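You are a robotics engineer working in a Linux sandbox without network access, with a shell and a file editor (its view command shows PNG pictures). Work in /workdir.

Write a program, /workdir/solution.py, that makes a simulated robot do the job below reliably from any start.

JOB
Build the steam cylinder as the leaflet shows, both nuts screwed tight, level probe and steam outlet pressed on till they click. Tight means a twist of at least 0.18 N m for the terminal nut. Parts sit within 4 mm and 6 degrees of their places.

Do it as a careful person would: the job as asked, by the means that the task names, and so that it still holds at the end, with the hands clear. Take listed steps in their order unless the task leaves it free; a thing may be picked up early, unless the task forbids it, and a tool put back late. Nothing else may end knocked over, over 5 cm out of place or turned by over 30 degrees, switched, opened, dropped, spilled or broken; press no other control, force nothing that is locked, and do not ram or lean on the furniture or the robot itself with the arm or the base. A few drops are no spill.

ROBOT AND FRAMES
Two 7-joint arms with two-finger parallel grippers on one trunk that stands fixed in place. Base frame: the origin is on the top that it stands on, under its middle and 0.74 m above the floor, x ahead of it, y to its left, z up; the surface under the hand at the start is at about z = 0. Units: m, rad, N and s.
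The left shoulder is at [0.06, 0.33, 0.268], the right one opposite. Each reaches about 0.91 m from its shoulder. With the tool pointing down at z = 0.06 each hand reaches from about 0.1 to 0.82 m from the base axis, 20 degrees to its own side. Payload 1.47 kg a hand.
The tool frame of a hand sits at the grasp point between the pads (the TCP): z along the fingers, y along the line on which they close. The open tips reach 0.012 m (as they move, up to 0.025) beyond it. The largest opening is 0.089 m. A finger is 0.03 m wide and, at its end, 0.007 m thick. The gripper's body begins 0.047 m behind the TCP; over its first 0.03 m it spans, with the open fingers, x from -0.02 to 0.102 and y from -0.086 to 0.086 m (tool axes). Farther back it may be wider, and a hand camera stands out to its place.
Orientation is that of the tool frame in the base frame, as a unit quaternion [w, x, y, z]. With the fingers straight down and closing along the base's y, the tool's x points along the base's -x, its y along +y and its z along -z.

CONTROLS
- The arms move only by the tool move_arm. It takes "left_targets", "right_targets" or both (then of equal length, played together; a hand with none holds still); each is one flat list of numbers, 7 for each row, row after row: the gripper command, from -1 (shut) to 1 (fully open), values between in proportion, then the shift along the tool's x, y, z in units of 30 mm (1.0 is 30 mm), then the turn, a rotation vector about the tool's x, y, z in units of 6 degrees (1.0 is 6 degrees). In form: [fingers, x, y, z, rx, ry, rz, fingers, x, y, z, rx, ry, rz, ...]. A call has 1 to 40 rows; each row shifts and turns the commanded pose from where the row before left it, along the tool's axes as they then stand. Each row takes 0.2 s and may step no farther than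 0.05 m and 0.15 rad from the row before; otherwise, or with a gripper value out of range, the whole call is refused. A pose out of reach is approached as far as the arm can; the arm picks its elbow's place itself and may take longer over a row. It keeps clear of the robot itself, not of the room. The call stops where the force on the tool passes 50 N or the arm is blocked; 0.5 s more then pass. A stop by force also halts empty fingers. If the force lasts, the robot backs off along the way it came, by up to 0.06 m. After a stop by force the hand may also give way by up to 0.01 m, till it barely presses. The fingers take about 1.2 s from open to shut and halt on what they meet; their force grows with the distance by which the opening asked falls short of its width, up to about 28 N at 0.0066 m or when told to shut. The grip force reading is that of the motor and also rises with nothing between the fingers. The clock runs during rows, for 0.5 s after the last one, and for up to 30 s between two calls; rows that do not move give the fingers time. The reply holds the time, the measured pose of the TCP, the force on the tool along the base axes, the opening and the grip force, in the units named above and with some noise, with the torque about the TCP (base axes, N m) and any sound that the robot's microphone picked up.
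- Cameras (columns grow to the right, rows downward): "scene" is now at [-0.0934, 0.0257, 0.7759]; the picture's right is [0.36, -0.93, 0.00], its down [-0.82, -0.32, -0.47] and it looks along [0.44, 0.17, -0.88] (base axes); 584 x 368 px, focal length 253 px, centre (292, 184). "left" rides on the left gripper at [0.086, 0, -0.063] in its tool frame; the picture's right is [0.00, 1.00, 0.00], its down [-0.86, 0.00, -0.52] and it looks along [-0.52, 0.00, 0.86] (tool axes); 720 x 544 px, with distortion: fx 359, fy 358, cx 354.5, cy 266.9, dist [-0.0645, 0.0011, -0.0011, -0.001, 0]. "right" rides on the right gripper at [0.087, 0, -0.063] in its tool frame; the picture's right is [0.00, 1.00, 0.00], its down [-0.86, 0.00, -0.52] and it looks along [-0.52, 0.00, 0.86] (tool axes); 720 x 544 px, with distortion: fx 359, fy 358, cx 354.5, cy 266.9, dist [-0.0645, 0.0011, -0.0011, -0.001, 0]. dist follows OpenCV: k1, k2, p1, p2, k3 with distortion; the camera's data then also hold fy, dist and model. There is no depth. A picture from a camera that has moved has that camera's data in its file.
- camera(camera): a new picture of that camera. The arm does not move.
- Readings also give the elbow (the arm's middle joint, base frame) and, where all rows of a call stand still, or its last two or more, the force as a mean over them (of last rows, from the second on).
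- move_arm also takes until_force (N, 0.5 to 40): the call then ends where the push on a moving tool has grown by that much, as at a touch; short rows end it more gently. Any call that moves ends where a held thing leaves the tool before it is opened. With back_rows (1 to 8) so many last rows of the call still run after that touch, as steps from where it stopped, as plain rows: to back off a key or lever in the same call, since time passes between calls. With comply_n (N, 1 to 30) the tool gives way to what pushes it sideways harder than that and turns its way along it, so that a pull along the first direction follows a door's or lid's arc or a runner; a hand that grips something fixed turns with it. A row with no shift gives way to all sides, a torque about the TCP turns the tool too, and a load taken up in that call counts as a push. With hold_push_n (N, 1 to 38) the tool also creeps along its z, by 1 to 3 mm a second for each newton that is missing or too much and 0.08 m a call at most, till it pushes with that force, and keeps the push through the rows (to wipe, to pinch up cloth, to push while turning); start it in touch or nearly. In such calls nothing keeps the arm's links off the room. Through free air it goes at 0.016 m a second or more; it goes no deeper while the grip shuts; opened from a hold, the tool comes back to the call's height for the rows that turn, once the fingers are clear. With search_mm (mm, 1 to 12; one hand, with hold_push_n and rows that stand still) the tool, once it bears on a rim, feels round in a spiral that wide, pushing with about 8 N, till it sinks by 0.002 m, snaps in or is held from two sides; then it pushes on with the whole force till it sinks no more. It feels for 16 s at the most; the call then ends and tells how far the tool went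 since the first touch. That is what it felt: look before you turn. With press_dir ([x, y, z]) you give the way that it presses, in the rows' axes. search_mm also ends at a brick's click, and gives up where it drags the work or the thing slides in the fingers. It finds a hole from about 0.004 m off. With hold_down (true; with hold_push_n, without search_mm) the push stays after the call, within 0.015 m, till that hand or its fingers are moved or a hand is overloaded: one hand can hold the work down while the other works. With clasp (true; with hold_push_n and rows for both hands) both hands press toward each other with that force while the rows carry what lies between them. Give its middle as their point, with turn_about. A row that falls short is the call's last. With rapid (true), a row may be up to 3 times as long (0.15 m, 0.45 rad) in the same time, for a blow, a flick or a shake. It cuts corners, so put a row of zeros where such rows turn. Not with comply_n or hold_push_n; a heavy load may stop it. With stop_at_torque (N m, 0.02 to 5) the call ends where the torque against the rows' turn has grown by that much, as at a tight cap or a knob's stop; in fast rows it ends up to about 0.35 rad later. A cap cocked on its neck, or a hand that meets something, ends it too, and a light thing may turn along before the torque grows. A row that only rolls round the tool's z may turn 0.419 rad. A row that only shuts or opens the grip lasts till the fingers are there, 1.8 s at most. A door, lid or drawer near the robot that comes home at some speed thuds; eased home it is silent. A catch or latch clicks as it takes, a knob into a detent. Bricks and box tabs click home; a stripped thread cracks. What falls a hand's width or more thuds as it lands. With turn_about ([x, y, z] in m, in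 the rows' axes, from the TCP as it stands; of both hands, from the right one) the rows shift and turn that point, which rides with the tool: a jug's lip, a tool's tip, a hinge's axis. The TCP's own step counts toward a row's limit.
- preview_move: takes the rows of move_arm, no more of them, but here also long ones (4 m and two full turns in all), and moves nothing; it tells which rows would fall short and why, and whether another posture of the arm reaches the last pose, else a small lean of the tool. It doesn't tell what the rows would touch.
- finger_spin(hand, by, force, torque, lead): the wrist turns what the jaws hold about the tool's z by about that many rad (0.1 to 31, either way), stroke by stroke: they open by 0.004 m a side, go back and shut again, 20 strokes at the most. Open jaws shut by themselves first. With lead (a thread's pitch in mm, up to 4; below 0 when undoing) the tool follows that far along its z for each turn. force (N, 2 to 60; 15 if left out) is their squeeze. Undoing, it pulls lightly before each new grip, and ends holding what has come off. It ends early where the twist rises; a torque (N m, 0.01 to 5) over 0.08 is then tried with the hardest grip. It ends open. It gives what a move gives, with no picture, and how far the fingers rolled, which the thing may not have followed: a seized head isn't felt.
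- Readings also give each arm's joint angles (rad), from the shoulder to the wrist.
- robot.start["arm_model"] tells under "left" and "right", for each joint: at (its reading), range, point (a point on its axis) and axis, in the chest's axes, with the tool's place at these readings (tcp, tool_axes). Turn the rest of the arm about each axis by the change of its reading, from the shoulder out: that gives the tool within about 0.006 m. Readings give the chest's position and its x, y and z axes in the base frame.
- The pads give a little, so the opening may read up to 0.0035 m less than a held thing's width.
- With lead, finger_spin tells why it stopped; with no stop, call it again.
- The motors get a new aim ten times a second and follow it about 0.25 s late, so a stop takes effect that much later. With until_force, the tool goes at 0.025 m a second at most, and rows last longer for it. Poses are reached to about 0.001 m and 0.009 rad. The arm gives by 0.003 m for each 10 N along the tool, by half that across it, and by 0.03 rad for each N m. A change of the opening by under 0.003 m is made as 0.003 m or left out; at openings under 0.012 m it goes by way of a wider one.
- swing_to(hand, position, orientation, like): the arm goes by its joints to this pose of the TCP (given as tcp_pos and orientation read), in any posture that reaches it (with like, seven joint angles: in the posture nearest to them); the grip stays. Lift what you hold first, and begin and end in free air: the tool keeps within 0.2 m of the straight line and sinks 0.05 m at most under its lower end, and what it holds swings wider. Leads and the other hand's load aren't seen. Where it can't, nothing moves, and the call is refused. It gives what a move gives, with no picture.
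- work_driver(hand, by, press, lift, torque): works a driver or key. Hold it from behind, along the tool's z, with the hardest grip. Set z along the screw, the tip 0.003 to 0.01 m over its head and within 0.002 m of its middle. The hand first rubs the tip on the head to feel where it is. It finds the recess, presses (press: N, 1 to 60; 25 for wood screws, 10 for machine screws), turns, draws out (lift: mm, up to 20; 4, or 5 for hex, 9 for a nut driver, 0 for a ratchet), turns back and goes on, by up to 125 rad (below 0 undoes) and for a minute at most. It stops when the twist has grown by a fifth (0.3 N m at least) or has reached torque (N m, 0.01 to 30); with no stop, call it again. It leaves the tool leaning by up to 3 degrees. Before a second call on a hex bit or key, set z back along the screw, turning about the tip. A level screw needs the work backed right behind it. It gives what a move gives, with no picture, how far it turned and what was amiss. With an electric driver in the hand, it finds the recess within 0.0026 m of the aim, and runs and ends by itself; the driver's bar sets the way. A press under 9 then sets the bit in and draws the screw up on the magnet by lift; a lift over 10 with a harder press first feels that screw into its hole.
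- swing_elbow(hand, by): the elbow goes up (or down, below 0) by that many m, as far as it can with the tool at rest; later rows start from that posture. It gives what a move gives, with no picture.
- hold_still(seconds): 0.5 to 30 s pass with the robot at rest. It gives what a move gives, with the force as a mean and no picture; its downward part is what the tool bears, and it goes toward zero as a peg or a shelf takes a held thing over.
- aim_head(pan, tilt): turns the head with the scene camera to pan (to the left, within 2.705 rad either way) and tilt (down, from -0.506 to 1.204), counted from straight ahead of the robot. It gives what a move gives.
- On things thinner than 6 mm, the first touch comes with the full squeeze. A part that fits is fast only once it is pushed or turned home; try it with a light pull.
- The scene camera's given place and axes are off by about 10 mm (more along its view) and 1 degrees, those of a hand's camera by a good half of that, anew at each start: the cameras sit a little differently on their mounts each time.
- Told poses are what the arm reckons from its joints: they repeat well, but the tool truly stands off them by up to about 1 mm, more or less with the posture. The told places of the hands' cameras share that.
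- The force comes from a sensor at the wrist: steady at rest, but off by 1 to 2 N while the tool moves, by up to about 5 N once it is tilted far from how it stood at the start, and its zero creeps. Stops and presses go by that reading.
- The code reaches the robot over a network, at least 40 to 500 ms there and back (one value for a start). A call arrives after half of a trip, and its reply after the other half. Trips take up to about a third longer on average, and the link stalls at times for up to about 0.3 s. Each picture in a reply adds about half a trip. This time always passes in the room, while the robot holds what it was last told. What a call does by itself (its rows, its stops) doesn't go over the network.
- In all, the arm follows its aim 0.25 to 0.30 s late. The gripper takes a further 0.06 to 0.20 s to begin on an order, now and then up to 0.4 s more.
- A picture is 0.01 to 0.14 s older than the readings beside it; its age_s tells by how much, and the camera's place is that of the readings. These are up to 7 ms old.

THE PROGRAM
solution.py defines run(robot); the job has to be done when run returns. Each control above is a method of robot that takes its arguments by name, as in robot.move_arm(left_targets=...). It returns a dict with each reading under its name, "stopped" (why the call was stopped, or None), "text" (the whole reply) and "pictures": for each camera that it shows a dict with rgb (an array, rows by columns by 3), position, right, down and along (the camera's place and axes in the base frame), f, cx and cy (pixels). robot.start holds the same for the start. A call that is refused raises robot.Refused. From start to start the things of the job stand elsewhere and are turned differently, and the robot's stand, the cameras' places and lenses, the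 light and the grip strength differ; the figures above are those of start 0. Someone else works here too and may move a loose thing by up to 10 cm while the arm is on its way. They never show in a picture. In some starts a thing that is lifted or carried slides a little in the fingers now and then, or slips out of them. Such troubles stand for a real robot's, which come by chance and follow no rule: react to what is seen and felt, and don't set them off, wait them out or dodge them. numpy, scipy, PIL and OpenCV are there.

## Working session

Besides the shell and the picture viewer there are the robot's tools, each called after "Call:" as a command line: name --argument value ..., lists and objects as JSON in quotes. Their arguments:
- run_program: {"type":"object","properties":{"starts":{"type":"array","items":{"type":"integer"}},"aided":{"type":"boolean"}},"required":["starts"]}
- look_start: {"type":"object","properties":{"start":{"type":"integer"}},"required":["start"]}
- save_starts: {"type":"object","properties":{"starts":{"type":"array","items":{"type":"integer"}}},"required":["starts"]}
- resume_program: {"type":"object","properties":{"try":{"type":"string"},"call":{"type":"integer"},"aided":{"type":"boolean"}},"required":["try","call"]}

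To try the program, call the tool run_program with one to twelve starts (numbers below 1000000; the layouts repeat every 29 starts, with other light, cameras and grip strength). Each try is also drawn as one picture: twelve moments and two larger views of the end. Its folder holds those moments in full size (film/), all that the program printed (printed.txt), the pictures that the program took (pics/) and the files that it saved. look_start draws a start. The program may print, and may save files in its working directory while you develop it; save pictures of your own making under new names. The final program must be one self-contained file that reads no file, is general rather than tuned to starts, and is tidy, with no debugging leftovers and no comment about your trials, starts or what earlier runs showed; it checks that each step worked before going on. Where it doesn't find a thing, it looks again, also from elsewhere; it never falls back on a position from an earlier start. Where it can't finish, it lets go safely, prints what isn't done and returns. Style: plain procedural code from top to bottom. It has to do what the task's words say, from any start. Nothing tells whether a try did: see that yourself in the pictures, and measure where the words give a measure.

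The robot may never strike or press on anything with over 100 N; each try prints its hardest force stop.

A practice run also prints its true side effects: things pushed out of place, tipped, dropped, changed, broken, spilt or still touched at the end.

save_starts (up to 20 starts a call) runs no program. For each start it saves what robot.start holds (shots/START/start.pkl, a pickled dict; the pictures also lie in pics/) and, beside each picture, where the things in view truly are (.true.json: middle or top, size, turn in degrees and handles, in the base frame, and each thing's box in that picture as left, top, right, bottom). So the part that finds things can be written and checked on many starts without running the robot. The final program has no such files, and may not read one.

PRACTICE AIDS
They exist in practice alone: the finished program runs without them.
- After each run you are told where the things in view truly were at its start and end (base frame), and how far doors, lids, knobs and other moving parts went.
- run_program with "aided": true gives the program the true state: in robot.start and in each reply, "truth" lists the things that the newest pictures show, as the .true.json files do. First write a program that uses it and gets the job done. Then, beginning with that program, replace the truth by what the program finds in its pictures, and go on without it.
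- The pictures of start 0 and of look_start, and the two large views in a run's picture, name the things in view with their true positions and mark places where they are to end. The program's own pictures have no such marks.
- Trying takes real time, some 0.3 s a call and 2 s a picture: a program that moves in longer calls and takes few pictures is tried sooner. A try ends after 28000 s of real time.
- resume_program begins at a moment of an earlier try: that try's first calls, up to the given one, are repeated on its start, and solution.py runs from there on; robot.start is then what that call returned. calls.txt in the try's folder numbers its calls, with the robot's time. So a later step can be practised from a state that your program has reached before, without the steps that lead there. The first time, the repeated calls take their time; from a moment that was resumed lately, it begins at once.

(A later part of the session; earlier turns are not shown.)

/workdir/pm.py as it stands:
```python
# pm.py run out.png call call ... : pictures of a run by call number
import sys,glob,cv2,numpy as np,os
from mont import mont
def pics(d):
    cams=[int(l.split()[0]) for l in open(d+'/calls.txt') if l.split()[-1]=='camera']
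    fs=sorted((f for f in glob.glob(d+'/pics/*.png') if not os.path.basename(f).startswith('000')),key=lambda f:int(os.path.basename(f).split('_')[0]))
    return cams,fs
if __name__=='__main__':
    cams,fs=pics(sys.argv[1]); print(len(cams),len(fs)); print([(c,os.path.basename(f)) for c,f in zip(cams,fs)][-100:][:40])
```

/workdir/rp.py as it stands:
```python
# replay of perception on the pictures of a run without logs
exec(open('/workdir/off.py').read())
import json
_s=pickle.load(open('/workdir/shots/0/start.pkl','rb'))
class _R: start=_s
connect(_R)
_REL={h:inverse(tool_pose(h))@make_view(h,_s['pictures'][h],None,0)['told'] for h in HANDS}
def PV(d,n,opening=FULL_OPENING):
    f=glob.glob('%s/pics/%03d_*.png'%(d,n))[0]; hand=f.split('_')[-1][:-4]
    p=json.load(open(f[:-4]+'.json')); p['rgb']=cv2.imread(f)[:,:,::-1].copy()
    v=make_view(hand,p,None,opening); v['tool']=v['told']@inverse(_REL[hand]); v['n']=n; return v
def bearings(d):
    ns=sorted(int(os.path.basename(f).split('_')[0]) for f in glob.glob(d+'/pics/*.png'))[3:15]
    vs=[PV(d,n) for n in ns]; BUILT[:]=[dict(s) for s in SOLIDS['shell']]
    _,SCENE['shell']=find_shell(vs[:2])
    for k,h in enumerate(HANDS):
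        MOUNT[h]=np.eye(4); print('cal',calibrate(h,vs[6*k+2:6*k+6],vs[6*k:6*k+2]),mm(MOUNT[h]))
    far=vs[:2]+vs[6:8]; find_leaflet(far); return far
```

View /workdir/o.png

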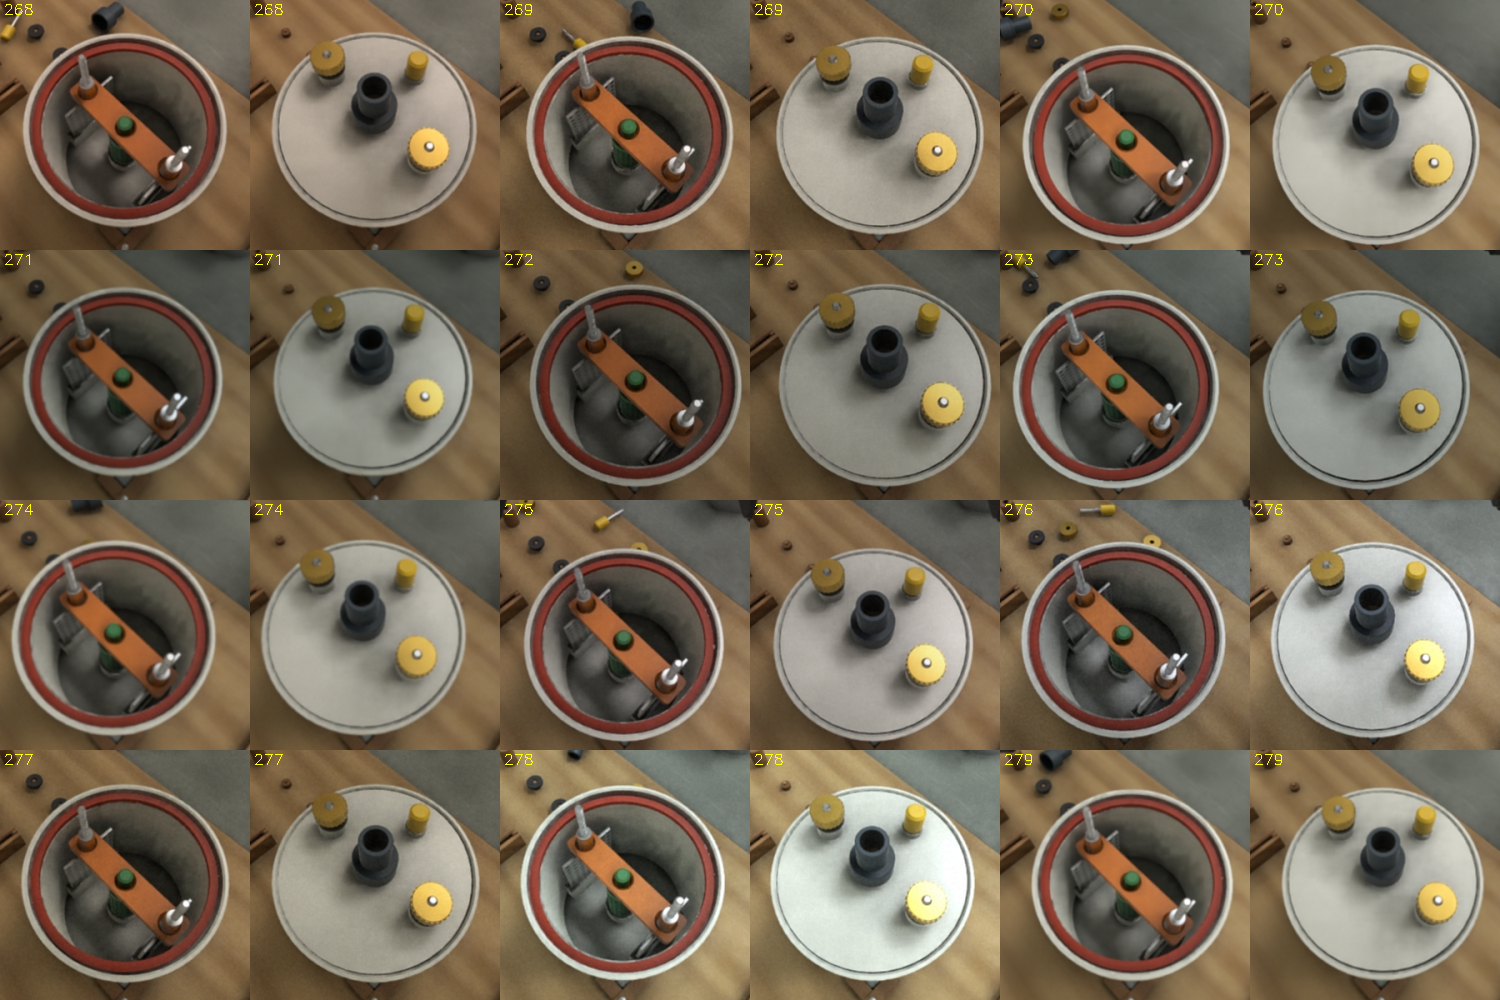

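Call:
run_program --starts '[280,281,282,283,284,285,286,287,288,289,291,294]'

```text
start 280: the program ran to its end; ended at 1556 s after 856 calls; force stops 0; side effects: none; picture: runs/049_start280/film.png
truly, at the start (base frame, m): tall strainer middle [0.443, -0.182, 0.066], turned 93.0 degrees; electrode middle [0.43, 0.018, 0.092], turned -90.0 degrees; electrode middle [0.43, -0.047, 0.092], turned -90.0 degrees; spacer bar middle [0.225, 0.18, 0.027], turned -90.0 degrees; rim gasket middle [0.27, 0.37, 0.025], turned -90.0 degrees; cylinder lid middle [0.44, 0.37, 0.024], turned -90.0 degrees; sealing washer middle [0.32, 0.02, 0.024], turned -90.0 degrees; sealing washer middle [0.32, -0.04, 0.024], turned -90.0 degrees; terminal nut middle [0.24, 0.037, 0.019], turned -46.0 degrees; terminal nut middle [0.177, 0.236, 0.012], turned -41.0 degrees; level probe middle [0.312, -0.079, 0.02], turned 58.0 degrees; steam outlet middle [0.298, -0.218, 0.027], turned -40.0 degrees; cylinder shell middle [0.355, 0.18, 0.081], turned -90.0 degrees; cylinder kit board middle [0.355, 0.18, 0.024], turned -90.0 degrees; cylinder leaflet middle [0.643, 0.434, 0.133], turned -89.0 degrees
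truly, at the end (base frame, m): electrode middle [0.355, 0.229, 0.104], turned -90.0 degrees; electrode middle [0.356, 0.13, 0.104], turned -90.0 degrees; rim gasket middle [0.356, 0.181, 0.14], turned -132.0 degrees; cylinder lid middle [0.356, 0.179, 0.154], turned -89.0 degrees; sealing washer middle [0.356, 0.129, 0.164], turned -64.0 degrees; terminal nut middle [0.355, 0.229, 0.174], turned -73.0 degrees; terminal nut middle [0.356, 0.13, 0.174], turned -92.0 degrees; level probe middle [0.308, 0.179, 0.151], turned 2.0 degrees; steam outlet middle [0.356, 0.179, 0.173], turned 48.0 degrees; blue work t-shirt middle [0.358, -0.358, 0.048], its own corners (two of the hem, then the upper outer ends) [[0.349, -0.265, 0.009], [0.377, -0.368, 0.006], [0.228, -0.277, 0.016], [0.417, -0.289, 0.005]], the middle of its top edge [0.326, -0.467, 0.009], 12% lying open; white laundry tote middle [0.335, -0.366, 0.038], turned -180.0 degrees; red lead middle [0.381, 0.651, 0.003]; yellow lead middle [0.381, 0.698, 0.003]; green lead middle [0.381, 0.745, 0.003]; blue lead middle [0.381, 0.791, 0.003]; cylinder leaflet middle [0.643, 0.434, 0.133], turned -89.0 degrees
Setback: the left hand was stopped: stopped (left hand): the held thing left the tool; the commanded pose is now the measured one
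The steam cylinder is built.

start 281: the program ran to its end; ended at 1503 s after 810 calls; force stops 0; side effects: none; picture: runs/049_start281/film.png
truly, at the start (base frame, m): tall strainer middle [0.511, -0.108, 0.066], turned -161.0 degrees; electrode middle [0.43, 0.068, 0.092], turned -90.0 degrees; electrode middle [0.43, 0.003, 0.092], turned -90.0 degrees; spacer bar middle [0.225, 0.23, 0.027], turned -90.0 degrees; rim gasket middle [0.27, 0.42, 0.025], turned -90.0 degrees; cylinder lid middle [0.44, 0.42, 0.024], turned -90.0 degrees; sealing washer middle [0.32, 0.07, 0.024], turned -90.0 degrees; sealing washer middle [0.32, 0.01, 0.024], turned -90.0 degrees; terminal nut middle [0.325, 0.117, 0.019], turned 176.0 degrees; terminal nut middle [0.202, 0.047, 0.019], turned -13.0 degrees; level probe middle [0.305, -0.159, 0.02], turned -166.0 degrees; steam outlet middle [0.214, -0.032, 0.027], turned 95.0 degrees; cylinder shell middle [0.355, 0.23, 0.081], turned -90.0 degrees; cylinder leaflet middle [0.637, 0.445, 0.133], turned -90.0 degrees; cylinder kit board middle [0.355, 0.23, 0.024], turned -90.0 degrees; blue work t-shirt middle [0.358, -0.308, 0.048], its own corners (two of the hem, then the upper outer ends) [[0.349, -0.215, 0.009], [0.377, -0.319, 0.006], [0.228, -0.228, 0.016], [0.417, -0.239, 0.005]], the middle of its top edge [0.325, -0.417, 0.009], 12% lying open
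truly, at the end (base frame, m): electrode middle [0.355, 0.28, 0.104], turned -90.0 degrees; electrode middle [0.355, 0.18, 0.104], turned -90.0 degrees; rim gasket middle [0.356, 0.229, 0.14], turned -122.0 degrees; cylinder lid middle [0.355, 0.23, 0.154], turned -89.0 degrees; sealing washer middle [0.355, 0.28, 0.164], turned -51.0 degrees; terminal nut middle [0.355, 0.28, 0.174], turned -105.0 degrees; terminal nut middle [0.355, 0.18, 0.174], turned -25.0 degrees; level probe middle [0.307, 0.229, 0.151], turned -33.0 degrees; steam outlet middle [0.355, 0.23, 0.173], turned -103.0 degrees; blue work t-shirt middle [0.358, -0.308, 0.048], its own corners (two of the hem, then the upper outer ends) [[0.349, -0.215, 0.009], [0.377, -0.319, 0.006], [0.228, -0.228, 0.016], [0.417, -0.239, 0.005]], the middle of its top edge [0.325, -0.417, 0.009], 12% lying open; red plug middle [0.224, 0.688, 0.007], turned -90.0 degrees; red plug middle [0.224, 0.712, 0.007], turned -90.0 degrees; red lead middle [0.381, 0.7, 0.003]; white laundry tote middle [0.335, -0.316, 0.038], turned -180.0 degrees; yellow plug middle [0.224, 0.735, 0.007], turned -90.0 degrees; yellow lead middle [0.381, 0.748, 0.003]
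The steam cylinder is built.

start 282: the program ran to its end; ended at 1501 s after 724 calls; force stops 0; side effects: none; picture: runs/049_start282/film.png
truly, at the start (base frame, m): tall strainer middle [0.479, 0.154, 0.066], turned -97.0 degrees; electrode middle [0.43, 0.018, 0.092], turned -90.0 degrees; electrode middle [0.43, -0.047, 0.092], turned -90.0 degrees; spacer bar middle [0.225, 0.18, 0.027], turned -90.0 degrees; rim gasket middle [0.27, 0.37, 0.025], turned -90.0 degrees; cylinder lid middle [0.44, 0.37, 0.024], turned -90.0 degrees; sealing washer middle [0.32, 0.02, 0.024], turned -90.0 degrees; sealing washer middle [0.32, -0.04, 0.024], turned -90.0 degrees; terminal nut middle [0.275, -0.042, 0.019], turned -126.0 degrees; terminal nut middle [0.318, -0.163, 0.019], turned -4.0 degrees; level probe middle [0.207, -0.169, 0.02], turned -7.0 degrees; steam outlet middle [0.239, -0.124, 0.027], turned -176.0 degrees; cylinder shell middle [0.355, 0.18, 0.081], turned -90.0 degrees; cylinder kit board middle [0.355, 0.18, 0.024], turned -90.0 degrees
truly, at the end (base frame, m): electrode middle [0.356, 0.13, 0.104], turned -90.0 degrees; electrode middle [0.355, 0.23, 0.104], turned -90.0 degrees; rim gasket middle [0.356, 0.179, 0.14], turned -127.0 degrees; cylinder lid middle [0.356, 0.179, 0.154], turned -89.0 degrees; sealing washer middle [0.355, 0.229, 0.164], turned -45.0 degrees; sealing washer middle [0.356, 0.129, 0.164], turned -75.0 degrees; terminal nut middle [0.356, 0.13, 0.174], turned -98.0 degrees; terminal nut middle [0.355, 0.23, 0.174], turned 16.0 degrees; level probe middle [0.308, 0.178, 0.151], turned 34.0 degrees; steam outlet middle [0.356, 0.179, 0.173], turned -102.0 degrees; blue work t-shirt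 middle [0.358, -0.358, 0.048], its own corners (two of the hem, then the upper outer ends) [[0.349, -0.265, 0.009], [0.377, -0.368, 0.006], [0.228, -0.277, 0.016], [0.417, -0.289, 0.005]], the middle of its top edge [0.326, -0.467, 0.009], 12% lying open; white laundry tote middle [0.335, -0.366, 0.038], turned -180.0 degrees; red lead middle [0.381, 0.651, 0.003]; yellow lead middle [0.381, 0.698, 0.003]; green lead middle [0.381, 0.745, 0.003]; blue lead middle [0.381, 0.791, 0.003]
The steam cylinder is built.

start 283: the program ran to its end; ended at 1284 s after 644 calls; force stops 0; side effects: none; picture: runs/049_start283/film.png
truly, at the start (base frame, m): tall strainer middle [0.467, -0.099, 0.066], turned -52.0 degrees; electrode middle [0.43, 0.018, 0.092], turned -90.0 degrees; electrode middle [0.43, -0.047, 0.092], turned -90.0 degrees; spacer bar middle [0.225, 0.18, 0.027], turned -90.0 degrees; rim gasket middle [0.27, 0.37, 0.025], turned -90.0 degrees; cylinder lid middle [0.44, 0.37, 0.024], turned -90.0 degrees; sealing washer middle [0.32, 0.02, 0.024], turned -90.0 degrees; sealing washer middle [0.32, -0.04, 0.024], turned -90.0 degrees; terminal nut middle [0.223, -0.005, 0.019], turned -161.0 degrees; terminal nut middle [0.294, -0.187, 0.019], turned -113.0 degrees; level probe middle [0.186, 0.139, 0.02], turned 39.0 degrees; steam outlet middle [0.198, -0.072, 0.027], turned 116.0 degrees; cylinder shell middle [0.355, 0.18, 0.081], turned -90.0 degrees; cylinder kit board middle [0.355, 0.18, 0.024], turned -90.0 degrees; cylinder leaflet middle [0.637, 0.395, 0.133], turned -90.0 degrees; blue work t-shirt middle [0.358, -0.358, 0.048], its own corners (two of the hem, then the upper outer ends) [[0.349, -0.265,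 0.009], [0.377, -0.368, 0.006], [0.228, -0.277, 0.016], [0.417, -0.289, 0.005]], the middle of its top edge [0.326, -0.467, 0.009], 12% lying open
truly, at the end (base frame, m): tall strainer middle [0.355, 0.179, 0.078], turned 22.0 degrees; electrode middle [0.355, 0.128, 0.104], turned -90.0 degrees; electrode middle [0.355, 0.231, 0.104], turned -90.0 degrees; spacer bar middle [0.341, 0.18, 0.125], turned -91.0 degrees; rim gasket middle [0.27, 0.37, 0.025], turned -90.0 degrees; cylinder lid middle [0.44, 0.37, 0.024], turned -90.0 degrees; sealing washer middle [0.32, 0.02, 0.024], turned -90.0 degrees; sealing washer middle [0.32, -0.04, 0.024], turned -90.0 degrees; terminal nut middle [0.223, -0.005, 0.019], turned -161.0 degrees; terminal nut middle [0.294, -0.187, 0.019], turned -113.0 degrees; level probe middle [0.186, 0.139, 0.02], turned 39.0 degrees; steam outlet middle [0.198, -0.072, 0.027], turned 116.0 degrees; blue work t-shirt middle [0.358, -0.358, 0.048], its own corners (two of the hem, then the upper outer ends) [[0.349, -0.265, 0.009], [0.377, -0.368, 0.006], [0.228, -0.277, 0.016], [0.417, -0.289, 0.005]], the middle of its top edge [0.326, -0.467, 0.009], 12% lying open; white laundry tote middle [0.335, -0.366, 0.038], turned -180.0 degrees; red lead middle [0.381, 0.651, 0.003]; yellow lead middle [0.381, 0.698, 0.003]
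Setback: the bar has slipped
Setback: no way was found to grip the bar
Setback: no way was found to grip the bar
Setback: no way was found to grip the bar
Setback: no way was found to grip the bar
Setback: no way was found to grip the bar
Setback: no way was found to grip the bar
Setback: no way was found to grip the bar
Not done: bar, gasket, lid, washer, washer, nut, nut, probe, outlet

start 284: the program ran to its end; ended at 1326 s after 749 calls; force stops 0; side effects: none; picture: runs/049_start284/film.png
truly, at the start (base frame, m): tall strainer middle [0.471, 0.135, 0.066], turned -47.0 degrees; electrode middle [0.43, 0.018, 0.092], turned -90.0 degrees; electrode middle [0.43, -0.047, 0.092], turned -90.0 degrees; spacer bar middle [0.225, 0.18, 0.027], turned -90.0 degrees; rim gasket middle [0.27, 0.37, 0.025], turned -90.0 degrees; cylinder lid middle [0.44, 0.37, 0.024], turned -90.0 degrees; sealing washer middle [0.32, 0.02, 0.024], turned -90.0 degrees; sealing washer middle [0.32, -0.04, 0.024], turned -90.0 degrees; terminal nut middle [0.201, -0.137, 0.019], turned -165.0 degrees; terminal nut middle [0.275, -0.085, 0.019], turned 94.0 degrees; level probe middle [0.284, -0.032, 0.02], turned 110.0 degrees; steam outlet middle [0.2, -0.052, 0.027], turned 34.0 degrees; cylinder shell middle [0.355, 0.18, 0.081], turned -90.0 degrees; cylinder kit board middle [0.355, 0.18, 0.024], turned -90.0 degrees; cylinder leaflet middle [0.639, 0.437, 0.133], turned -89.0 degrees; blue work t-shirt middle [0.358, -0.358, 0.048], its own corners (two of the hem, then the upper outer ends) [[0.349, -0.265, 0.009], [0.377, -0.368, 0.006], [0.228, -0.277, 0.016], [0.417, -0.289, 0.005]], the middle of its top edge [0.326, -0.467, 0.009], 12%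 lying open
truly, at the end (base frame, m): electrode middle [0.356, 0.13, 0.104], turned -90.0 degrees; electrode middle [0.354, 0.23, 0.104], turned -90.0 degrees; rim gasket middle [0.356, 0.179, 0.14], turned -140.0 degrees; cylinder lid middle [0.355, 0.179, 0.154], turned -89.0 degrees; sealing washer middle [0.354, 0.229, 0.164], turned -33.0 degrees; sealing washer middle [0.356, 0.13, 0.164], turned -79.0 degrees; terminal nut middle [0.354, 0.23, 0.174], turned -115.0 degrees; terminal nut middle [0.356, 0.13, 0.174], turned 122.0 degrees; level probe middle [0.307, 0.179, 0.15], turned 29.0 degrees; steam outlet middle [0.355, 0.179, 0.173], turned 35.0 degrees; blue work t-shirt middle [0.358, -0.358, 0.048], its own corners (two of the hem, then the upper outer ends) [[0.349, -0.265, 0.009], [0.377, -0.368, 0.006], [0.228, -0.277, 0.016], [0.417, -0.289, 0.005]], the middle of its top edge [0.326, -0.467, 0.009], 12% lying open; white laundry tote middle [0.335, -0.366, 0.038], turned -180.0 degrees; red lead middle [0.381, 0.651, 0.003]; yellow lead middle [0.381, 0.698, 0.003]; green lead middle [0.381, 0.745, 0.003]; blue lead middle [0.381, 0.791, 0.003]
The steam cylinder is built.

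start 285: the program ran to its end; ended at 1355 s after 778 calls; force stops 0; side effects: none; picture: runs/049_start285/film.png
truly, at the start (base frame, m): tall strainer middle [0.479, -0.172, 0.066], turned 27.0 degrees; electrode middle [0.43, 0.018, 0.092], turned -90.0 degrees; electrode middle [0.43, -0.047, 0.092], turned -90.0 degrees; spacer bar middle [0.225, 0.18, 0.027], turned -90.0 degrees; rim gasket middle [0.27, 0.37, 0.025], turned -90.0 degrees; cylinder lid middle [0.44, 0.37, 0.024], turned -90.0 degrees; sealing washer middle [0.32, 0.02, 0.024], turned -90.0 degrees; sealing washer middle [0.32, -0.04, 0.024], turned -90.0 degrees; terminal nut middle [0.224, -0.148, 0.019], turned -169.0 degrees; terminal nut middle [0.229, -0.059, 0.019], turned -166.0 degrees; level probe middle [0.276, -0.097, 0.02], turned -43.0 degrees; steam outlet middle [0.262, -0.216, 0.027], turned -61.0 degrees; cylinder shell middle [0.355, 0.18, 0.081], turned -90.0 degrees; cylinder kit board middle [0.355, 0.18, 0.024], turned -90.0 degrees; blue work t-shirt middle [0.358, -0.358, 0.048], its own corners (two of the hem, then the upper outer ends) [[0.349, -0.265, 0.009], [0.377, -0.369, 0.006], [0.228, -0.278, 0.016], [0.417, -0.289, 0.005]], the middle of its top edge [0.325, -0.467, 0.009], 12% lying open
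truly, at the end (base frame, m): electrode middle [0.354, 0.13, 0.104], turned -91.0 degrees; electrode middle [0.355, 0.23, 0.104], turned -91.0 degrees; cylinder lid middle [0.355, 0.18, 0.154], turned -90.0 degrees; sealing washer middle [0.355, 0.13, 0.164], turned -59.0 degrees; sealing washer middle [0.356, 0.23, 0.164], turned -82.0 degrees; terminal nut middle [0.355, 0.23, 0.174], turned -130.0 degrees; terminal nut middle [0.354, 0.13, 0.174], turned -135.0 degrees; level probe middle [0.307, 0.18, 0.15], turned 97.0 degrees; steam outlet middle [0.355, 0.18, 0.173], turned -103.0 degrees; blue work t-shirt middle [0.358, -0.358, 0.048], its own corners (two of the hem, then the upper outer ends) [[0.349, -0.265, 0.009], [0.377, -0.369, 0.006], [0.228, -0.278, 0.016], [0.417, -0.289, 0.005]], the middle of its top edge [0.325, -0.467, 0.009], 12% lying open; white laundry tote middle [0.335, -0.366, 0.038], turned -180.0 degrees; red lead middle [0.381, 0.65, 0.003]; yellow lead middle [0.381, 0.698, 0.003]; green lead middle [0.381, 0.744, 0.003]; blue lead middle [0.381, 0.791, 0.003]; cylinder leaflet middle [0.64, 0.403, 0.133], turned -91.0 degrees
Setback: the left hand was stopped: stopped in row 6 (left hand): the held thing left the tool; the commanded pose is now the measured one
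The steam cylinder is built.

start 286: the program ran to its end; ended at 2092 s after 1047 calls; force stops 0; side effects: none; picture: runs/049_start286/film.png
truly, at the start (base frame, m): tall strainer middle [0.473, -0.093, 0.066], turned -70.0 degrees; electrode middle [0.43, 0.018, 0.092], turned -90.0 degrees; electrode middle [0.43, -0.047, 0.092], turned -90.0 degrees; spacer bar middle [0.225, 0.18, 0.027], turned -90.0 degrees; rim gasket middle [0.27, 0.37, 0.025], turned -90.0 degrees; cylinder lid middle [0.449, 0.392, 0.024], turned -179.0 degrees; sealing washer middle [0.32, 0.02, 0.024], turned -90.0 degrees; sealing washer middle [0.32, -0.04, 0.024], turned -90.0 degrees; terminal nut middle [0.176, -0.115, 0.013], turned 94.0 degrees; terminal nut middle [0.249, -0.09, 0.019], turned -73.0 degrees; level probe middle [0.211, -0.032, 0.02], turned 0.0 degrees; steam outlet middle [0.26, 0.051, 0.027], turned -124.0 degrees; cylinder shell middle [0.355, 0.18, 0.081], turned -90.0 degrees; cylinder kit board middle [0.355, 0.18, 0.024], turned -90.0 degrees; blue work t-shirt middle [0.358, -0.358, 0.048], its own corners (two of the hem, then the upper outer ends) [[0.349, -0.265, 0.009], [0.377, -0.368, 0.006], [0.228, -0.277, 0.016], [0.417, -0.289, 0.005]], the middle of its top edge [0.326, -0.467, 0.009], 12% lying open; white laundry tote middle [0.335, -0.366, 0.038], turned -180.0 degrees
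truly, at the end (base frame, m): electrode middle [0.356, 0.129, 0.104], turned -91.0 degrees; electrode middle [0.355, 0.229, 0.104], turned -90.0 degrees; rim gasket middle [0.357, 0.18, 0.14], turned -124.0 degrees; cylinder lid middle [0.355, 0.18, 0.154], turned -90.0 degrees; sealing washer middle [0.355, 0.23, 0.164], turned -60.0 degrees; sealing washer middle [0.356, 0.13, 0.164], turned -74.0 degrees; terminal nut middle [0.356, 0.129, 0.174], turned -90.0 degrees; terminal nut middle [0.355, 0.229, 0.174], turned -17.0 degrees; level probe middle [0.307, 0.179, 0.151], turned -11.0 degrees; steam outlet middle [0.355, 0.18, 0.173], turned 34.0 degrees; blue work t-shirt middle [0.358, -0.358, 0.048], its own corners (two of the hem, then the upper outer ends) [[0.349, -0.265, 0.009], [0.377, -0.368, 0.006], [0.228, -0.277, 0.016], [0.417, -0.289, 0.005]], the middle of its top edge [0.326, -0.467, 0.009], 12% lying open; white laundry tote middle [0.335, -0.366, 0.038], turned -180.0 degrees; red lead middle [0.381, 0.651, 0.003]; yellow lead middle [0.381, 0.698, 0.003]; green lead middle [0.381, 0.745, 0.003]; blue lead middle [0.381, 0.791, 0.003]
Setback: the right hand was stopped: stopped in row 8 (right hand): the held thing left the tool; the commanded pose is now the measured one
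Setback: the nut has slipped
Setback: the left hand was stopped: stopped (left hand): the held thing left the tool; the commanded pose is now the measured one
The steam cylinder is built.

start 287: the program ran to its end; ended at 1457 s after 751 calls; force stops 0; side effects: none; picture: runs/049_start287/film.png
truly, at the start (base frame, m): tall strainer middle [0.421, -0.095, 0.066], turned 83.0 degrees; electrode middle [0.43, 0.018, 0.092], turned -90.0 degrees; electrode middle [0.43, -0.047, 0.092], turned -90.0 degrees; spacer bar middle [0.225, 0.18, 0.027], turned -90.0 degrees; rim gasket middle [0.27, 0.37, 0.025], turned -90.0 degrees; cylinder lid middle [0.447, 0.354, 0.024], turned -87.0 degrees; sealing washer middle [0.32, 0.02, 0.024], turned -90.0 degrees; sealing washer middle [0.32, -0.04, 0.024], turned -90.0 degrees; terminal nut middle [0.191, -0.058, 0.019], turned 138.0 degrees; terminal nut middle [0.31, -0.166, 0.019], turned 54.0 degrees; level probe middle [0.214, 0.064, 0.02], turned 35.0 degrees; steam outlet middle [0.26, -0.037, 0.027], turned -73.0 degrees; cylinder shell middle [0.355, 0.18, 0.081], turned -90.0 degrees; cylinder kit board middle [0.355, 0.18, 0.024], turned -90.0 degrees; blue work t-shirt middle [0.358, -0.358, 0.048], its own corners (two of the hem, then the upper outer ends) [[0.349, -0.265, 0.009], [0.377, -0.368, 0.006], [0.228, -0.277, 0.016], [0.417, -0.289, 0.005]], the middle of its top edge [0.326, -0.467, 0.009], 12% lying open; white laundry tote middle [0.335, -0.366, 0.038], turned -180.0 degrees
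truly, at the end (base frame, m): electrode middle [0.355, 0.13, 0.104], turned -91.0 degrees; electrode middle [0.356, 0.23, 0.104], turned -90.0 degrees; rim gasket middle [0.356, 0.18, 0.14], turned -132.0 degrees; cylinder lid middle [0.355, 0.18, 0.154], turned -91.0 degrees; sealing washer middle [0.356, 0.23, 0.164], turned -40.0 degrees; sealing washer middle [0.355, 0.13, 0.164], turned -81.0 degrees; terminal nut middle [0.355, 0.13, 0.174], turned -178.0 degrees; terminal nut middle [0.356, 0.23, 0.174], turned 78.0 degrees; level probe middle [0.307, 0.18, 0.15], turned 20.0 degrees; steam outlet middle [0.355, 0.18, 0.173], turned -93.0 degrees; blue work t-shirt middle [0.358, -0.358, 0.048], its own corners (two of the hem, then the upper outer ends) [[0.349, -0.265, 0.009], [0.377, -0.368, 0.006], [0.228, -0.277, 0.016], [0.417, -0.289, 0.005]], the middle of its top edge [0.326, -0.467, 0.009], 12% lying open; white laundry tote middle [0.335, -0.366, 0.038], turned -180.0 degrees; red lead middle [0.381, 0.651, 0.003]; yellow lead middle [0.381, 0.698, 0.003]; green lead middle [0.381, 0.745, 0.003]; blue lead middle [0.381, 0.791, 0.003]
Setback: the bar is no longer where it was
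The steam cylinder is built.

start 288: the program ran to its end; ended at 1550 s after 760 calls; force stops 0; side effects: none; picture: runs/049_start288/film.png
truly, at the start (base frame, m): tall strainer middle [0.51, 0.058, 0.066], turned 158.0 degrees; electrode middle [0.43, 0.018, 0.092], turned -90.0 degrees; electrode middle [0.43, -0.047, 0.092], turned -90.0 degrees; spacer bar middle [0.225, 0.18, 0.027], turned -90.0 degrees; rim gasket middle [0.27, 0.37, 0.025], turned -90.0 degrees; cylinder lid middle [0.44, 0.37, 0.024], turned -90.0 degrees; sealing washer middle [0.32, 0.02, 0.024], turned -90.0 degrees; sealing washer middle [0.32, -0.04, 0.024], turned -90.0 degrees; terminal nut middle [0.227, -0.082, 0.019], turned -60.0 degrees; terminal nut middle [0.339, -0.176, 0.019], turned -55.0 degrees; level probe middle [0.163, -0.133, 0.008], turned 173.0 degrees; steam outlet middle [0.126, 0.051, 0.015], turned -13.0 degrees; cylinder shell middle [0.355, 0.18, 0.081], turned -90.0 degrees; blue work t-shirt middle [0.358, -0.358, 0.048], its own corners (two of the hem, then the upper outer ends) [[0.349, -0.265, 0.009], [0.377, -0.369, 0.006], [0.228, -0.278, 0.016], [0.417, -0.289, 0.005]], the middle of its top edge [0.325, -0.467, 0.009], 12% lying open; cylinder kit board middle [0.355, 0.18, 0.024], turned -90.0 degrees; white laundry tote middle [0.335, -0.366, 0.038], turned -180.0 degrees
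truly, at the end (base frame, m): electrode middle [0.354, 0.13, 0.104], turned -91.0 degrees; electrode middle [0.355, 0.23, 0.104], turned -91.0 degrees; rim gasket middle [0.356, 0.18, 0.14], turned -132.0 degrees; cylinder lid middle [0.355, 0.18, 0.154], turned -90.0 degrees; sealing washer middle [0.355, 0.23, 0.164], turned -67.0 degrees; sealing washer middle [0.354, 0.13, 0.164], turned -91.0 degrees; terminal nut middle [0.355, 0.23, 0.174], turned -18.0 degrees; terminal nut middle [0.354, 0.13, 0.174], turned -20.0 degrees; level probe middle [0.307, 0.18, 0.15], turned -132.0 degrees; steam outlet middle [0.355, 0.18, 0.173], turned 76.0 degrees; blue work t-shirt middle [0.358, -0.358, 0.048], its own corners (two of the hem, then the upper outer ends) [[0.349, -0.265, 0.009], [0.377, -0.369, 0.006], [0.228, -0.278, 0.016], [0.417, -0.289, 0.005]], the middle of its top edge [0.325, -0.467, 0.009], 12% lying open; white laundry tote middle [0.335, -0.366, 0.038], turned -180.0 degrees; red lead middle [0.381, 0.65, 0.003]; yellow lead middle [0.381, 0.698, 0.003]; green lead middle [0.381, 0.744, 0.003]; blue lead middle [0.381, 0.791, 0.003]
The steam cylinder is built.

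start 289: the program ran to its end; ended at 1787 s after 822 calls; force stops 0; side effects: none; picture: runs/049_start289/film.png
truly, at the start (base frame, m): tall strainer middle [0.495, -0.104, 0.066], turned 37.0 degrees; electrode middle [0.43, 0.018, 0.092], turned -90.0 degrees; electrode middle [0.43, -0.047, 0.092], turned -90.0 degrees; spacer bar middle [0.225, 0.18, 0.027], turned -90.0 degrees; rim gasket middle [0.27, 0.37, 0.025], turned -90.0 degrees; cylinder lid middle [0.44, 0.37, 0.024], turned -90.0 degrees; sealing washer middle [0.32, 0.02, 0.024], turned -90.0 degrees; sealing washer middle [0.32, -0.04, 0.024], turned -90.0 degrees; terminal nut middle [0.256, -0.016, 0.019], turned 21.0 degrees; terminal nut middle [0.176, -0.15, 0.013], turned 89.0 degrees; level probe middle [0.261, -0.124, 0.02], turned 26.0 degrees; steam outlet middle [0.274, -0.206, 0.027], turned 4.0 degrees; cylinder shell middle [0.355, 0.18, 0.081], turned -90.0 degrees; blue work t-shirt middle [0.358, -0.358, 0.048], its own corners (two of the hem, then the upper outer ends) [[0.349, -0.265, 0.009], [0.377, -0.368, 0.006], [0.228, -0.277, 0.016], [0.417, -0.289, 0.005]], the middle of its top edge [0.326, -0.467, 0.009], 12% lying open; cylinder kit board middle [0.355, 0.18, 0.024], turned -90.0 degrees; white laundry tote middle [0.335, -0.366, 0.038], turned -180.0 degrees
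truly, at the end (base frame, m): electrode middle [0.355, 0.23, 0.104], turned -90.0 degrees; electrode middle [0.356, 0.131, 0.104], turned -90.0 degrees; rim gasket middle [0.356, 0.181, 0.14], turned -126.0 degrees; cylinder lid middle [0.356, 0.18, 0.154], turned -89.0 degrees; sealing washer middle [0.355, 0.23, 0.164], turned -63.0 degrees; sealing washer middle [0.356, 0.13, 0.164], turned -82.0 degrees; terminal nut middle [0.355, 0.23, 0.174], turned 63.0 degrees; terminal nut middle [0.356, 0.131, 0.174], turned -75.0 degrees; level probe middle [0.308, 0.179, 0.15], turned 93.0 degrees; steam outlet middle [0.356, 0.18, 0.173], turned -108.0 degrees; blue work t-shirt middle [0.358, -0.358, 0.048], its own corners (two of the hem, then the upper outer ends) [[0.349, -0.265, 0.009], [0.377, -0.368, 0.006], [0.228, -0.277, 0.016], [0.417, -0.289, 0.005]], the middle of its top edge [0.326, -0.467, 0.009], 12% lying open; white laundry tote middle [0.335, -0.366, 0.038], turned -180.0 degrees; red lead middle [0.381, 0.651, 0.003]; yellow lead middle [0.381, 0.698, 0.003]; green lead middle [0.381, 0.745, 0.003]; blue lead middle [0.381, 0.791, 0.003]
The steam cylinder is built.

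start 291: the program ran to its end; ended at 1569 s after 850 calls; force stops 0; side effects: none; picture: runs/049_start291/film.png
truly, at the start (base frame, m): tall strainer middle [0.459, 0.012, 0.066], turned 2.0 degrees; electrode middle [0.43, -0.032, 0.092], turned -90.0 degrees; electrode middle [0.43, -0.097, 0.092], turned -90.0 degrees; spacer bar middle [0.225, 0.13, 0.027], turned -90.0 degrees; rim gasket middle [0.27, 0.32, 0.025], turned -90.0 degrees; cylinder lid middle [0.44, 0.32, 0.024], turned -90.0 degrees; sealing washer middle [0.32, -0.03, 0.024], turned -90.0 degrees; sealing washer middle [0.32, -0.09, 0.024], turned -90.0 degrees; terminal nut middle [0.286, -0.208, 0.019], turned -99.0 degrees; terminal nut middle [0.174, 0.098, 0.013], turned 75.0 degrees; level probe middle [0.291, -0.264, 0.02], turned 64.0 degrees; steam outlet middle [0.195, -0.13, 0.027], turned -143.0 degrees; cylinder shell middle [0.355, 0.13, 0.081], turned -90.0 degrees; cylinder leaflet middle [0.637, 0.345, 0.133], turned -90.0 degrees; cylinder kit board middle [0.355, 0.13, 0.024], turned -90.0 degrees
truly, at the end (base frame, m): electrode middle [0.356, 0.08, 0.104], turned -91.0 degrees; electrode middle [0.356, 0.18, 0.104], turned -90.0 degrees; cylinder lid middle [0.356, 0.13, 0.154], turned -90.0 degrees; sealing washer middle [0.356, 0.18, 0.164], turned -55.0 degrees; sealing washer middle [0.356, 0.08, 0.164], turned -67.0 degrees; terminal nut middle [0.356, 0.18, 0.174], turned -70.0 degrees; terminal nut middle [0.356, 0.08, 0.174], turned 55.0 degrees; level probe middle [0.308, 0.13, 0.15], turned 79.0 degrees; steam outlet middle [0.356, 0.13, 0.173], turned -84.0 degrees; blue work t-shirt middle [0.358, -0.408, 0.048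], its own corners (two of the hem, then the upper outer ends) [[0.349, -0.315, 0.009], [0.377, -0.419, 0.006], [0.228, -0.328, 0.016], [0.417, -0.339, 0.005]], the middle of its top edge [0.325, -0.517, 0.009], 12% lying open; white laundry tote middle [0.335, -0.416, 0.038], turned -180.0 degrees; red lead middle [0.381, 0.6, 0.003]; yellow lead middle [0.381, 0.648, 0.003]; green lead middle [0.381, 0.694, 0.003]; blue lead middle [0.381, 0.741, 0.003]
The steam cylinder is built.

start 294: the program ran to its end; ended at 1618 s after 834 calls; force stops 0; side effects: none; picture: runs/049_start294/film.png
truly, at the start (base frame, m): tall strainer middle [0.5, -0.022, 0.066], turned -155.0 degrees; electrode middle [0.43, 0.068, 0.092], turned -90.0 degrees; electrode middle [0.43, 0.003, 0.092], turned -90.0 degrees; spacer bar middle [0.225, 0.23, 0.027], turned -90.0 degrees; rim gasket middle [0.27, 0.42, 0.025], turned -90.0 degrees; cylinder lid middle [0.44, 0.42, 0.024], turned -90.0 degrees; sealing washer middle [0.32, 0.07, 0.024], turned -90.0 degrees; sealing washer middle [0.32, 0.01, 0.024], turned -90.0 degrees; terminal nut middle [0.212, 0.108, 0.019], turned -131.0 degrees; terminal nut middle [0.157, 0.004, 0.007], turned -44.0 degrees; level probe middle [0.295, -0.097, 0.02], turned 86.0 degrees; steam outlet middle [0.198, -0.057, 0.027], turned 62.0 degrees; cylinder shell middle [0.355, 0.23, 0.081], turned -90.0 degrees; cylinder leaflet middle [0.644, 0.403, 0.133], turned -89.0 degrees; cylinder kit board middle [0.355, 0.23, 0.024], turned -90.0 degrees; blue work t-shirt middle [0.358, -0.308, 0.048], its own corners (two of the hem, then the upper outer ends) [[0.349, -0.215, 0.009], [0.377, -0.319, 0.006], [0.228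, -0.228, 0.016], [0.417, -0.239, 0.005]], the middle of its top edge [0.325, -0.417, 0.009], 12% lying open
truly, at the end (base frame, m): electrode middle [0.355, 0.28, 0.104], turned -90.0 degrees; electrode middle [0.356, 0.18, 0.104], turned -90.0 degrees; cylinder lid middle [0.356, 0.23, 0.154], turned -89.0 degrees; sealing washer middle [0.355, 0.28, 0.164], turned -56.0 degrees; terminal nut middle [0.355, 0.28, 0.174], turned -77.0 degrees; terminal nut middle [0.356, 0.18, 0.174], turned 26.0 degrees; level probe middle [0.308, 0.229, 0.15], turned -4.0 degrees; steam outlet middle [0.356, 0.23, 0.173], turned -104.0 degrees; blue work t-shirt middle [0.358, -0.308, 0.048], its own corners (two of the hem, then the upper outer ends) [[0.349, -0.215, 0.009], [0.377, -0.319, 0.006], [0.228, -0.228, 0.016], [0.417, -0.239, 0.005]], the middle of its top edge [0.325, -0.417, 0.009], 12% lying open; red plug middle [0.224, 0.688, 0.007], turned -90.0 degrees; red plug middle [0.224, 0.712, 0.007], turned -90.0 degrees; red lead middle [0.381, 0.7, 0.003]; white laundry tote middle [0.335, -0.316, 0.038], turned -180.0 degrees; yellow plug middle [0.224, 0.735, 0.007], turned -90.0 degrees; yellow lead middle [0.381, 0.748, 0.003]; yellow plug middle [0.224, 0.759, 0.007], turned -90.0 degrees
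The steam cylinder is built.
```

```bash
cd /workdir && cmp solution.py final_048.py && echo same && wc -l solution.py && ls && cat chk.py && ls runs | tail -30
```

```text
same
1865 solution.py
__pycache__
a.txt
a0.txt
allmock.out
allmock.sh
b.txt
b0.txt
build.py
cal.pkl
calL0.npy
chk.py
cov.py
dev.py
dev2.py
devinj.py
devk.py
devres.py
e.tmp.py
e1.py
e2.py
e3.py
e4.py
e5.py
e6.py
e7.py
e8.py
e9.py
ed.py
final.py
final_042.py
final_048.py
fits_false.pkl
fits_true.pkl
gs.py
hang_031.230.pkl
hang_032.33.pkl
hang_032.39.pkl
hang_032.44.pkl
loader.py
loader_inj.py
m1.pkl
m1.py
m2.pkl
m2.py
mc.py
mc2.py
meas.py
mkres.sh
mock.py
mont.py
o.png
odd.pkl
off.py
p261.pkl
pics
pm.py
reg.pkl
reg.py
rp.py
runs
shots
solution.py
src
src_021
src_023
src_026
src_027
src_028
src_029
src_031
src_033
src_037
src_041
src_042
src_048
st.pkl
st.txt
st261.pkl
st265.pkl
st30.pkl
st33.pkl
st36.pkl
st39.pkl
st40.pkl
st44.pkl
st45.pkl
st54.pkl
start0
t1.py
t10.py
t100.py
t11.py
t12.py
t13.py
t14.py
t2.py
t20.py
t21.out
t21.py
t22.py
t23.py
t24.py
t25.py
t26.py
t27.py
t28.py
t29.py
t3.py
t30.py
t31.py
t32.py
t33.py
t34.py
t35.py
t36.py
t37.py
t38.py
t39.py
t4.py
t40.py
t41.py
t42.py
t43.py
t44.py
t45.py
t46.py
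t47.py
t48.pkl
t48.py
t49.py
t5.py
t50.py
t51.py
t52.py
t53.py
t54.py
t55.py
t56.py
t57.py
t58.py
t59.py
t6.py
t60.py
t61.py
t62.py
t63.py
t64.py
t65.py
t66.py
t67.py
t68.py
t69.py
t7.py
t70.py
t71.py
t72.py
t73.py
t74.py
t75.py
t76.py
t77.py
t78.py
t79.py
t8.py
t80.py
t81.py
t82.py
t83.py
t8h.py
t9.py
t90.py
t91.py
t92.py
t93.py
t93_0.pkl
t93_1.pkl
t94.py
t95.py
t96.py
t97.py
t98.py
t99.py
t_ik.py
tab.py
tidy1.py
v
exec(open('/workdir/rp.py').read())
from tab import load
from pm import pics
ims=[]
for d in sorted(glob.glob('runs/%s_start*'%sys.argv[1])):
    n=int(d.split('start')[1]); c=np.array(load(n%29)['cylinder shell'][0]['centre']); c[2]=.14
    over=[]
    for f in pics(d)[1]:
        p=json.load(open(f[:-4]+'.json'))
        if 'dist' not in p: continue
        told=shift(*p['position']); told[:3,:3]=np.array([p[k] for k in ('right','down','along')]).T; hand=f.split('_')[-1][:-4]
        t=told@inverse(_REL[hand])
        if np.linalg.norm(t[:2,3]-c[:2])<.01 and abs(t[2,3]-.31)<.004: over.append((f,dict(hand=hand,told=told,lens=p)))
    def crop(f,v):
        im=cv2.imread(f); u=project(v,c[None])[0].astype(int); return cv2.resize(cv2.getRectSubPix(im,(300,300),tuple(map(float,u))),(250,250),interpolation=cv2.INTER_AREA)[::-1,::-1].copy()
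    cs=[crop(*o) for o in over]
    red=[((im[...,2].astype(int)>1.7*im[...,1])&(im[...,2]>60)&(abs(np.hypot(*(np.mgrid[:250,:250]-125))-92)<16)).mean() for im in cs]
    k=max(i for i,r in enumerate(red) if r>.03)
    ims+=[label(cs[k],n),label(cs[-1],n)]
mont(ims,'o.png',6,1,flip=False)
043_start266
043_start267
044_start261
045_start265
046_start265
047_start265
048_start268
048_start269
048_start270
048_start271
048_start272
048_start273
048_start274
048_start275
048_start276
048_start277
048_start278
048_start279
049_start280
049_start281
049_start282
049_start283
049_start284
049_start285
049_start286
049_start287
049_start288
049_start289
049_start291
049_start294
```

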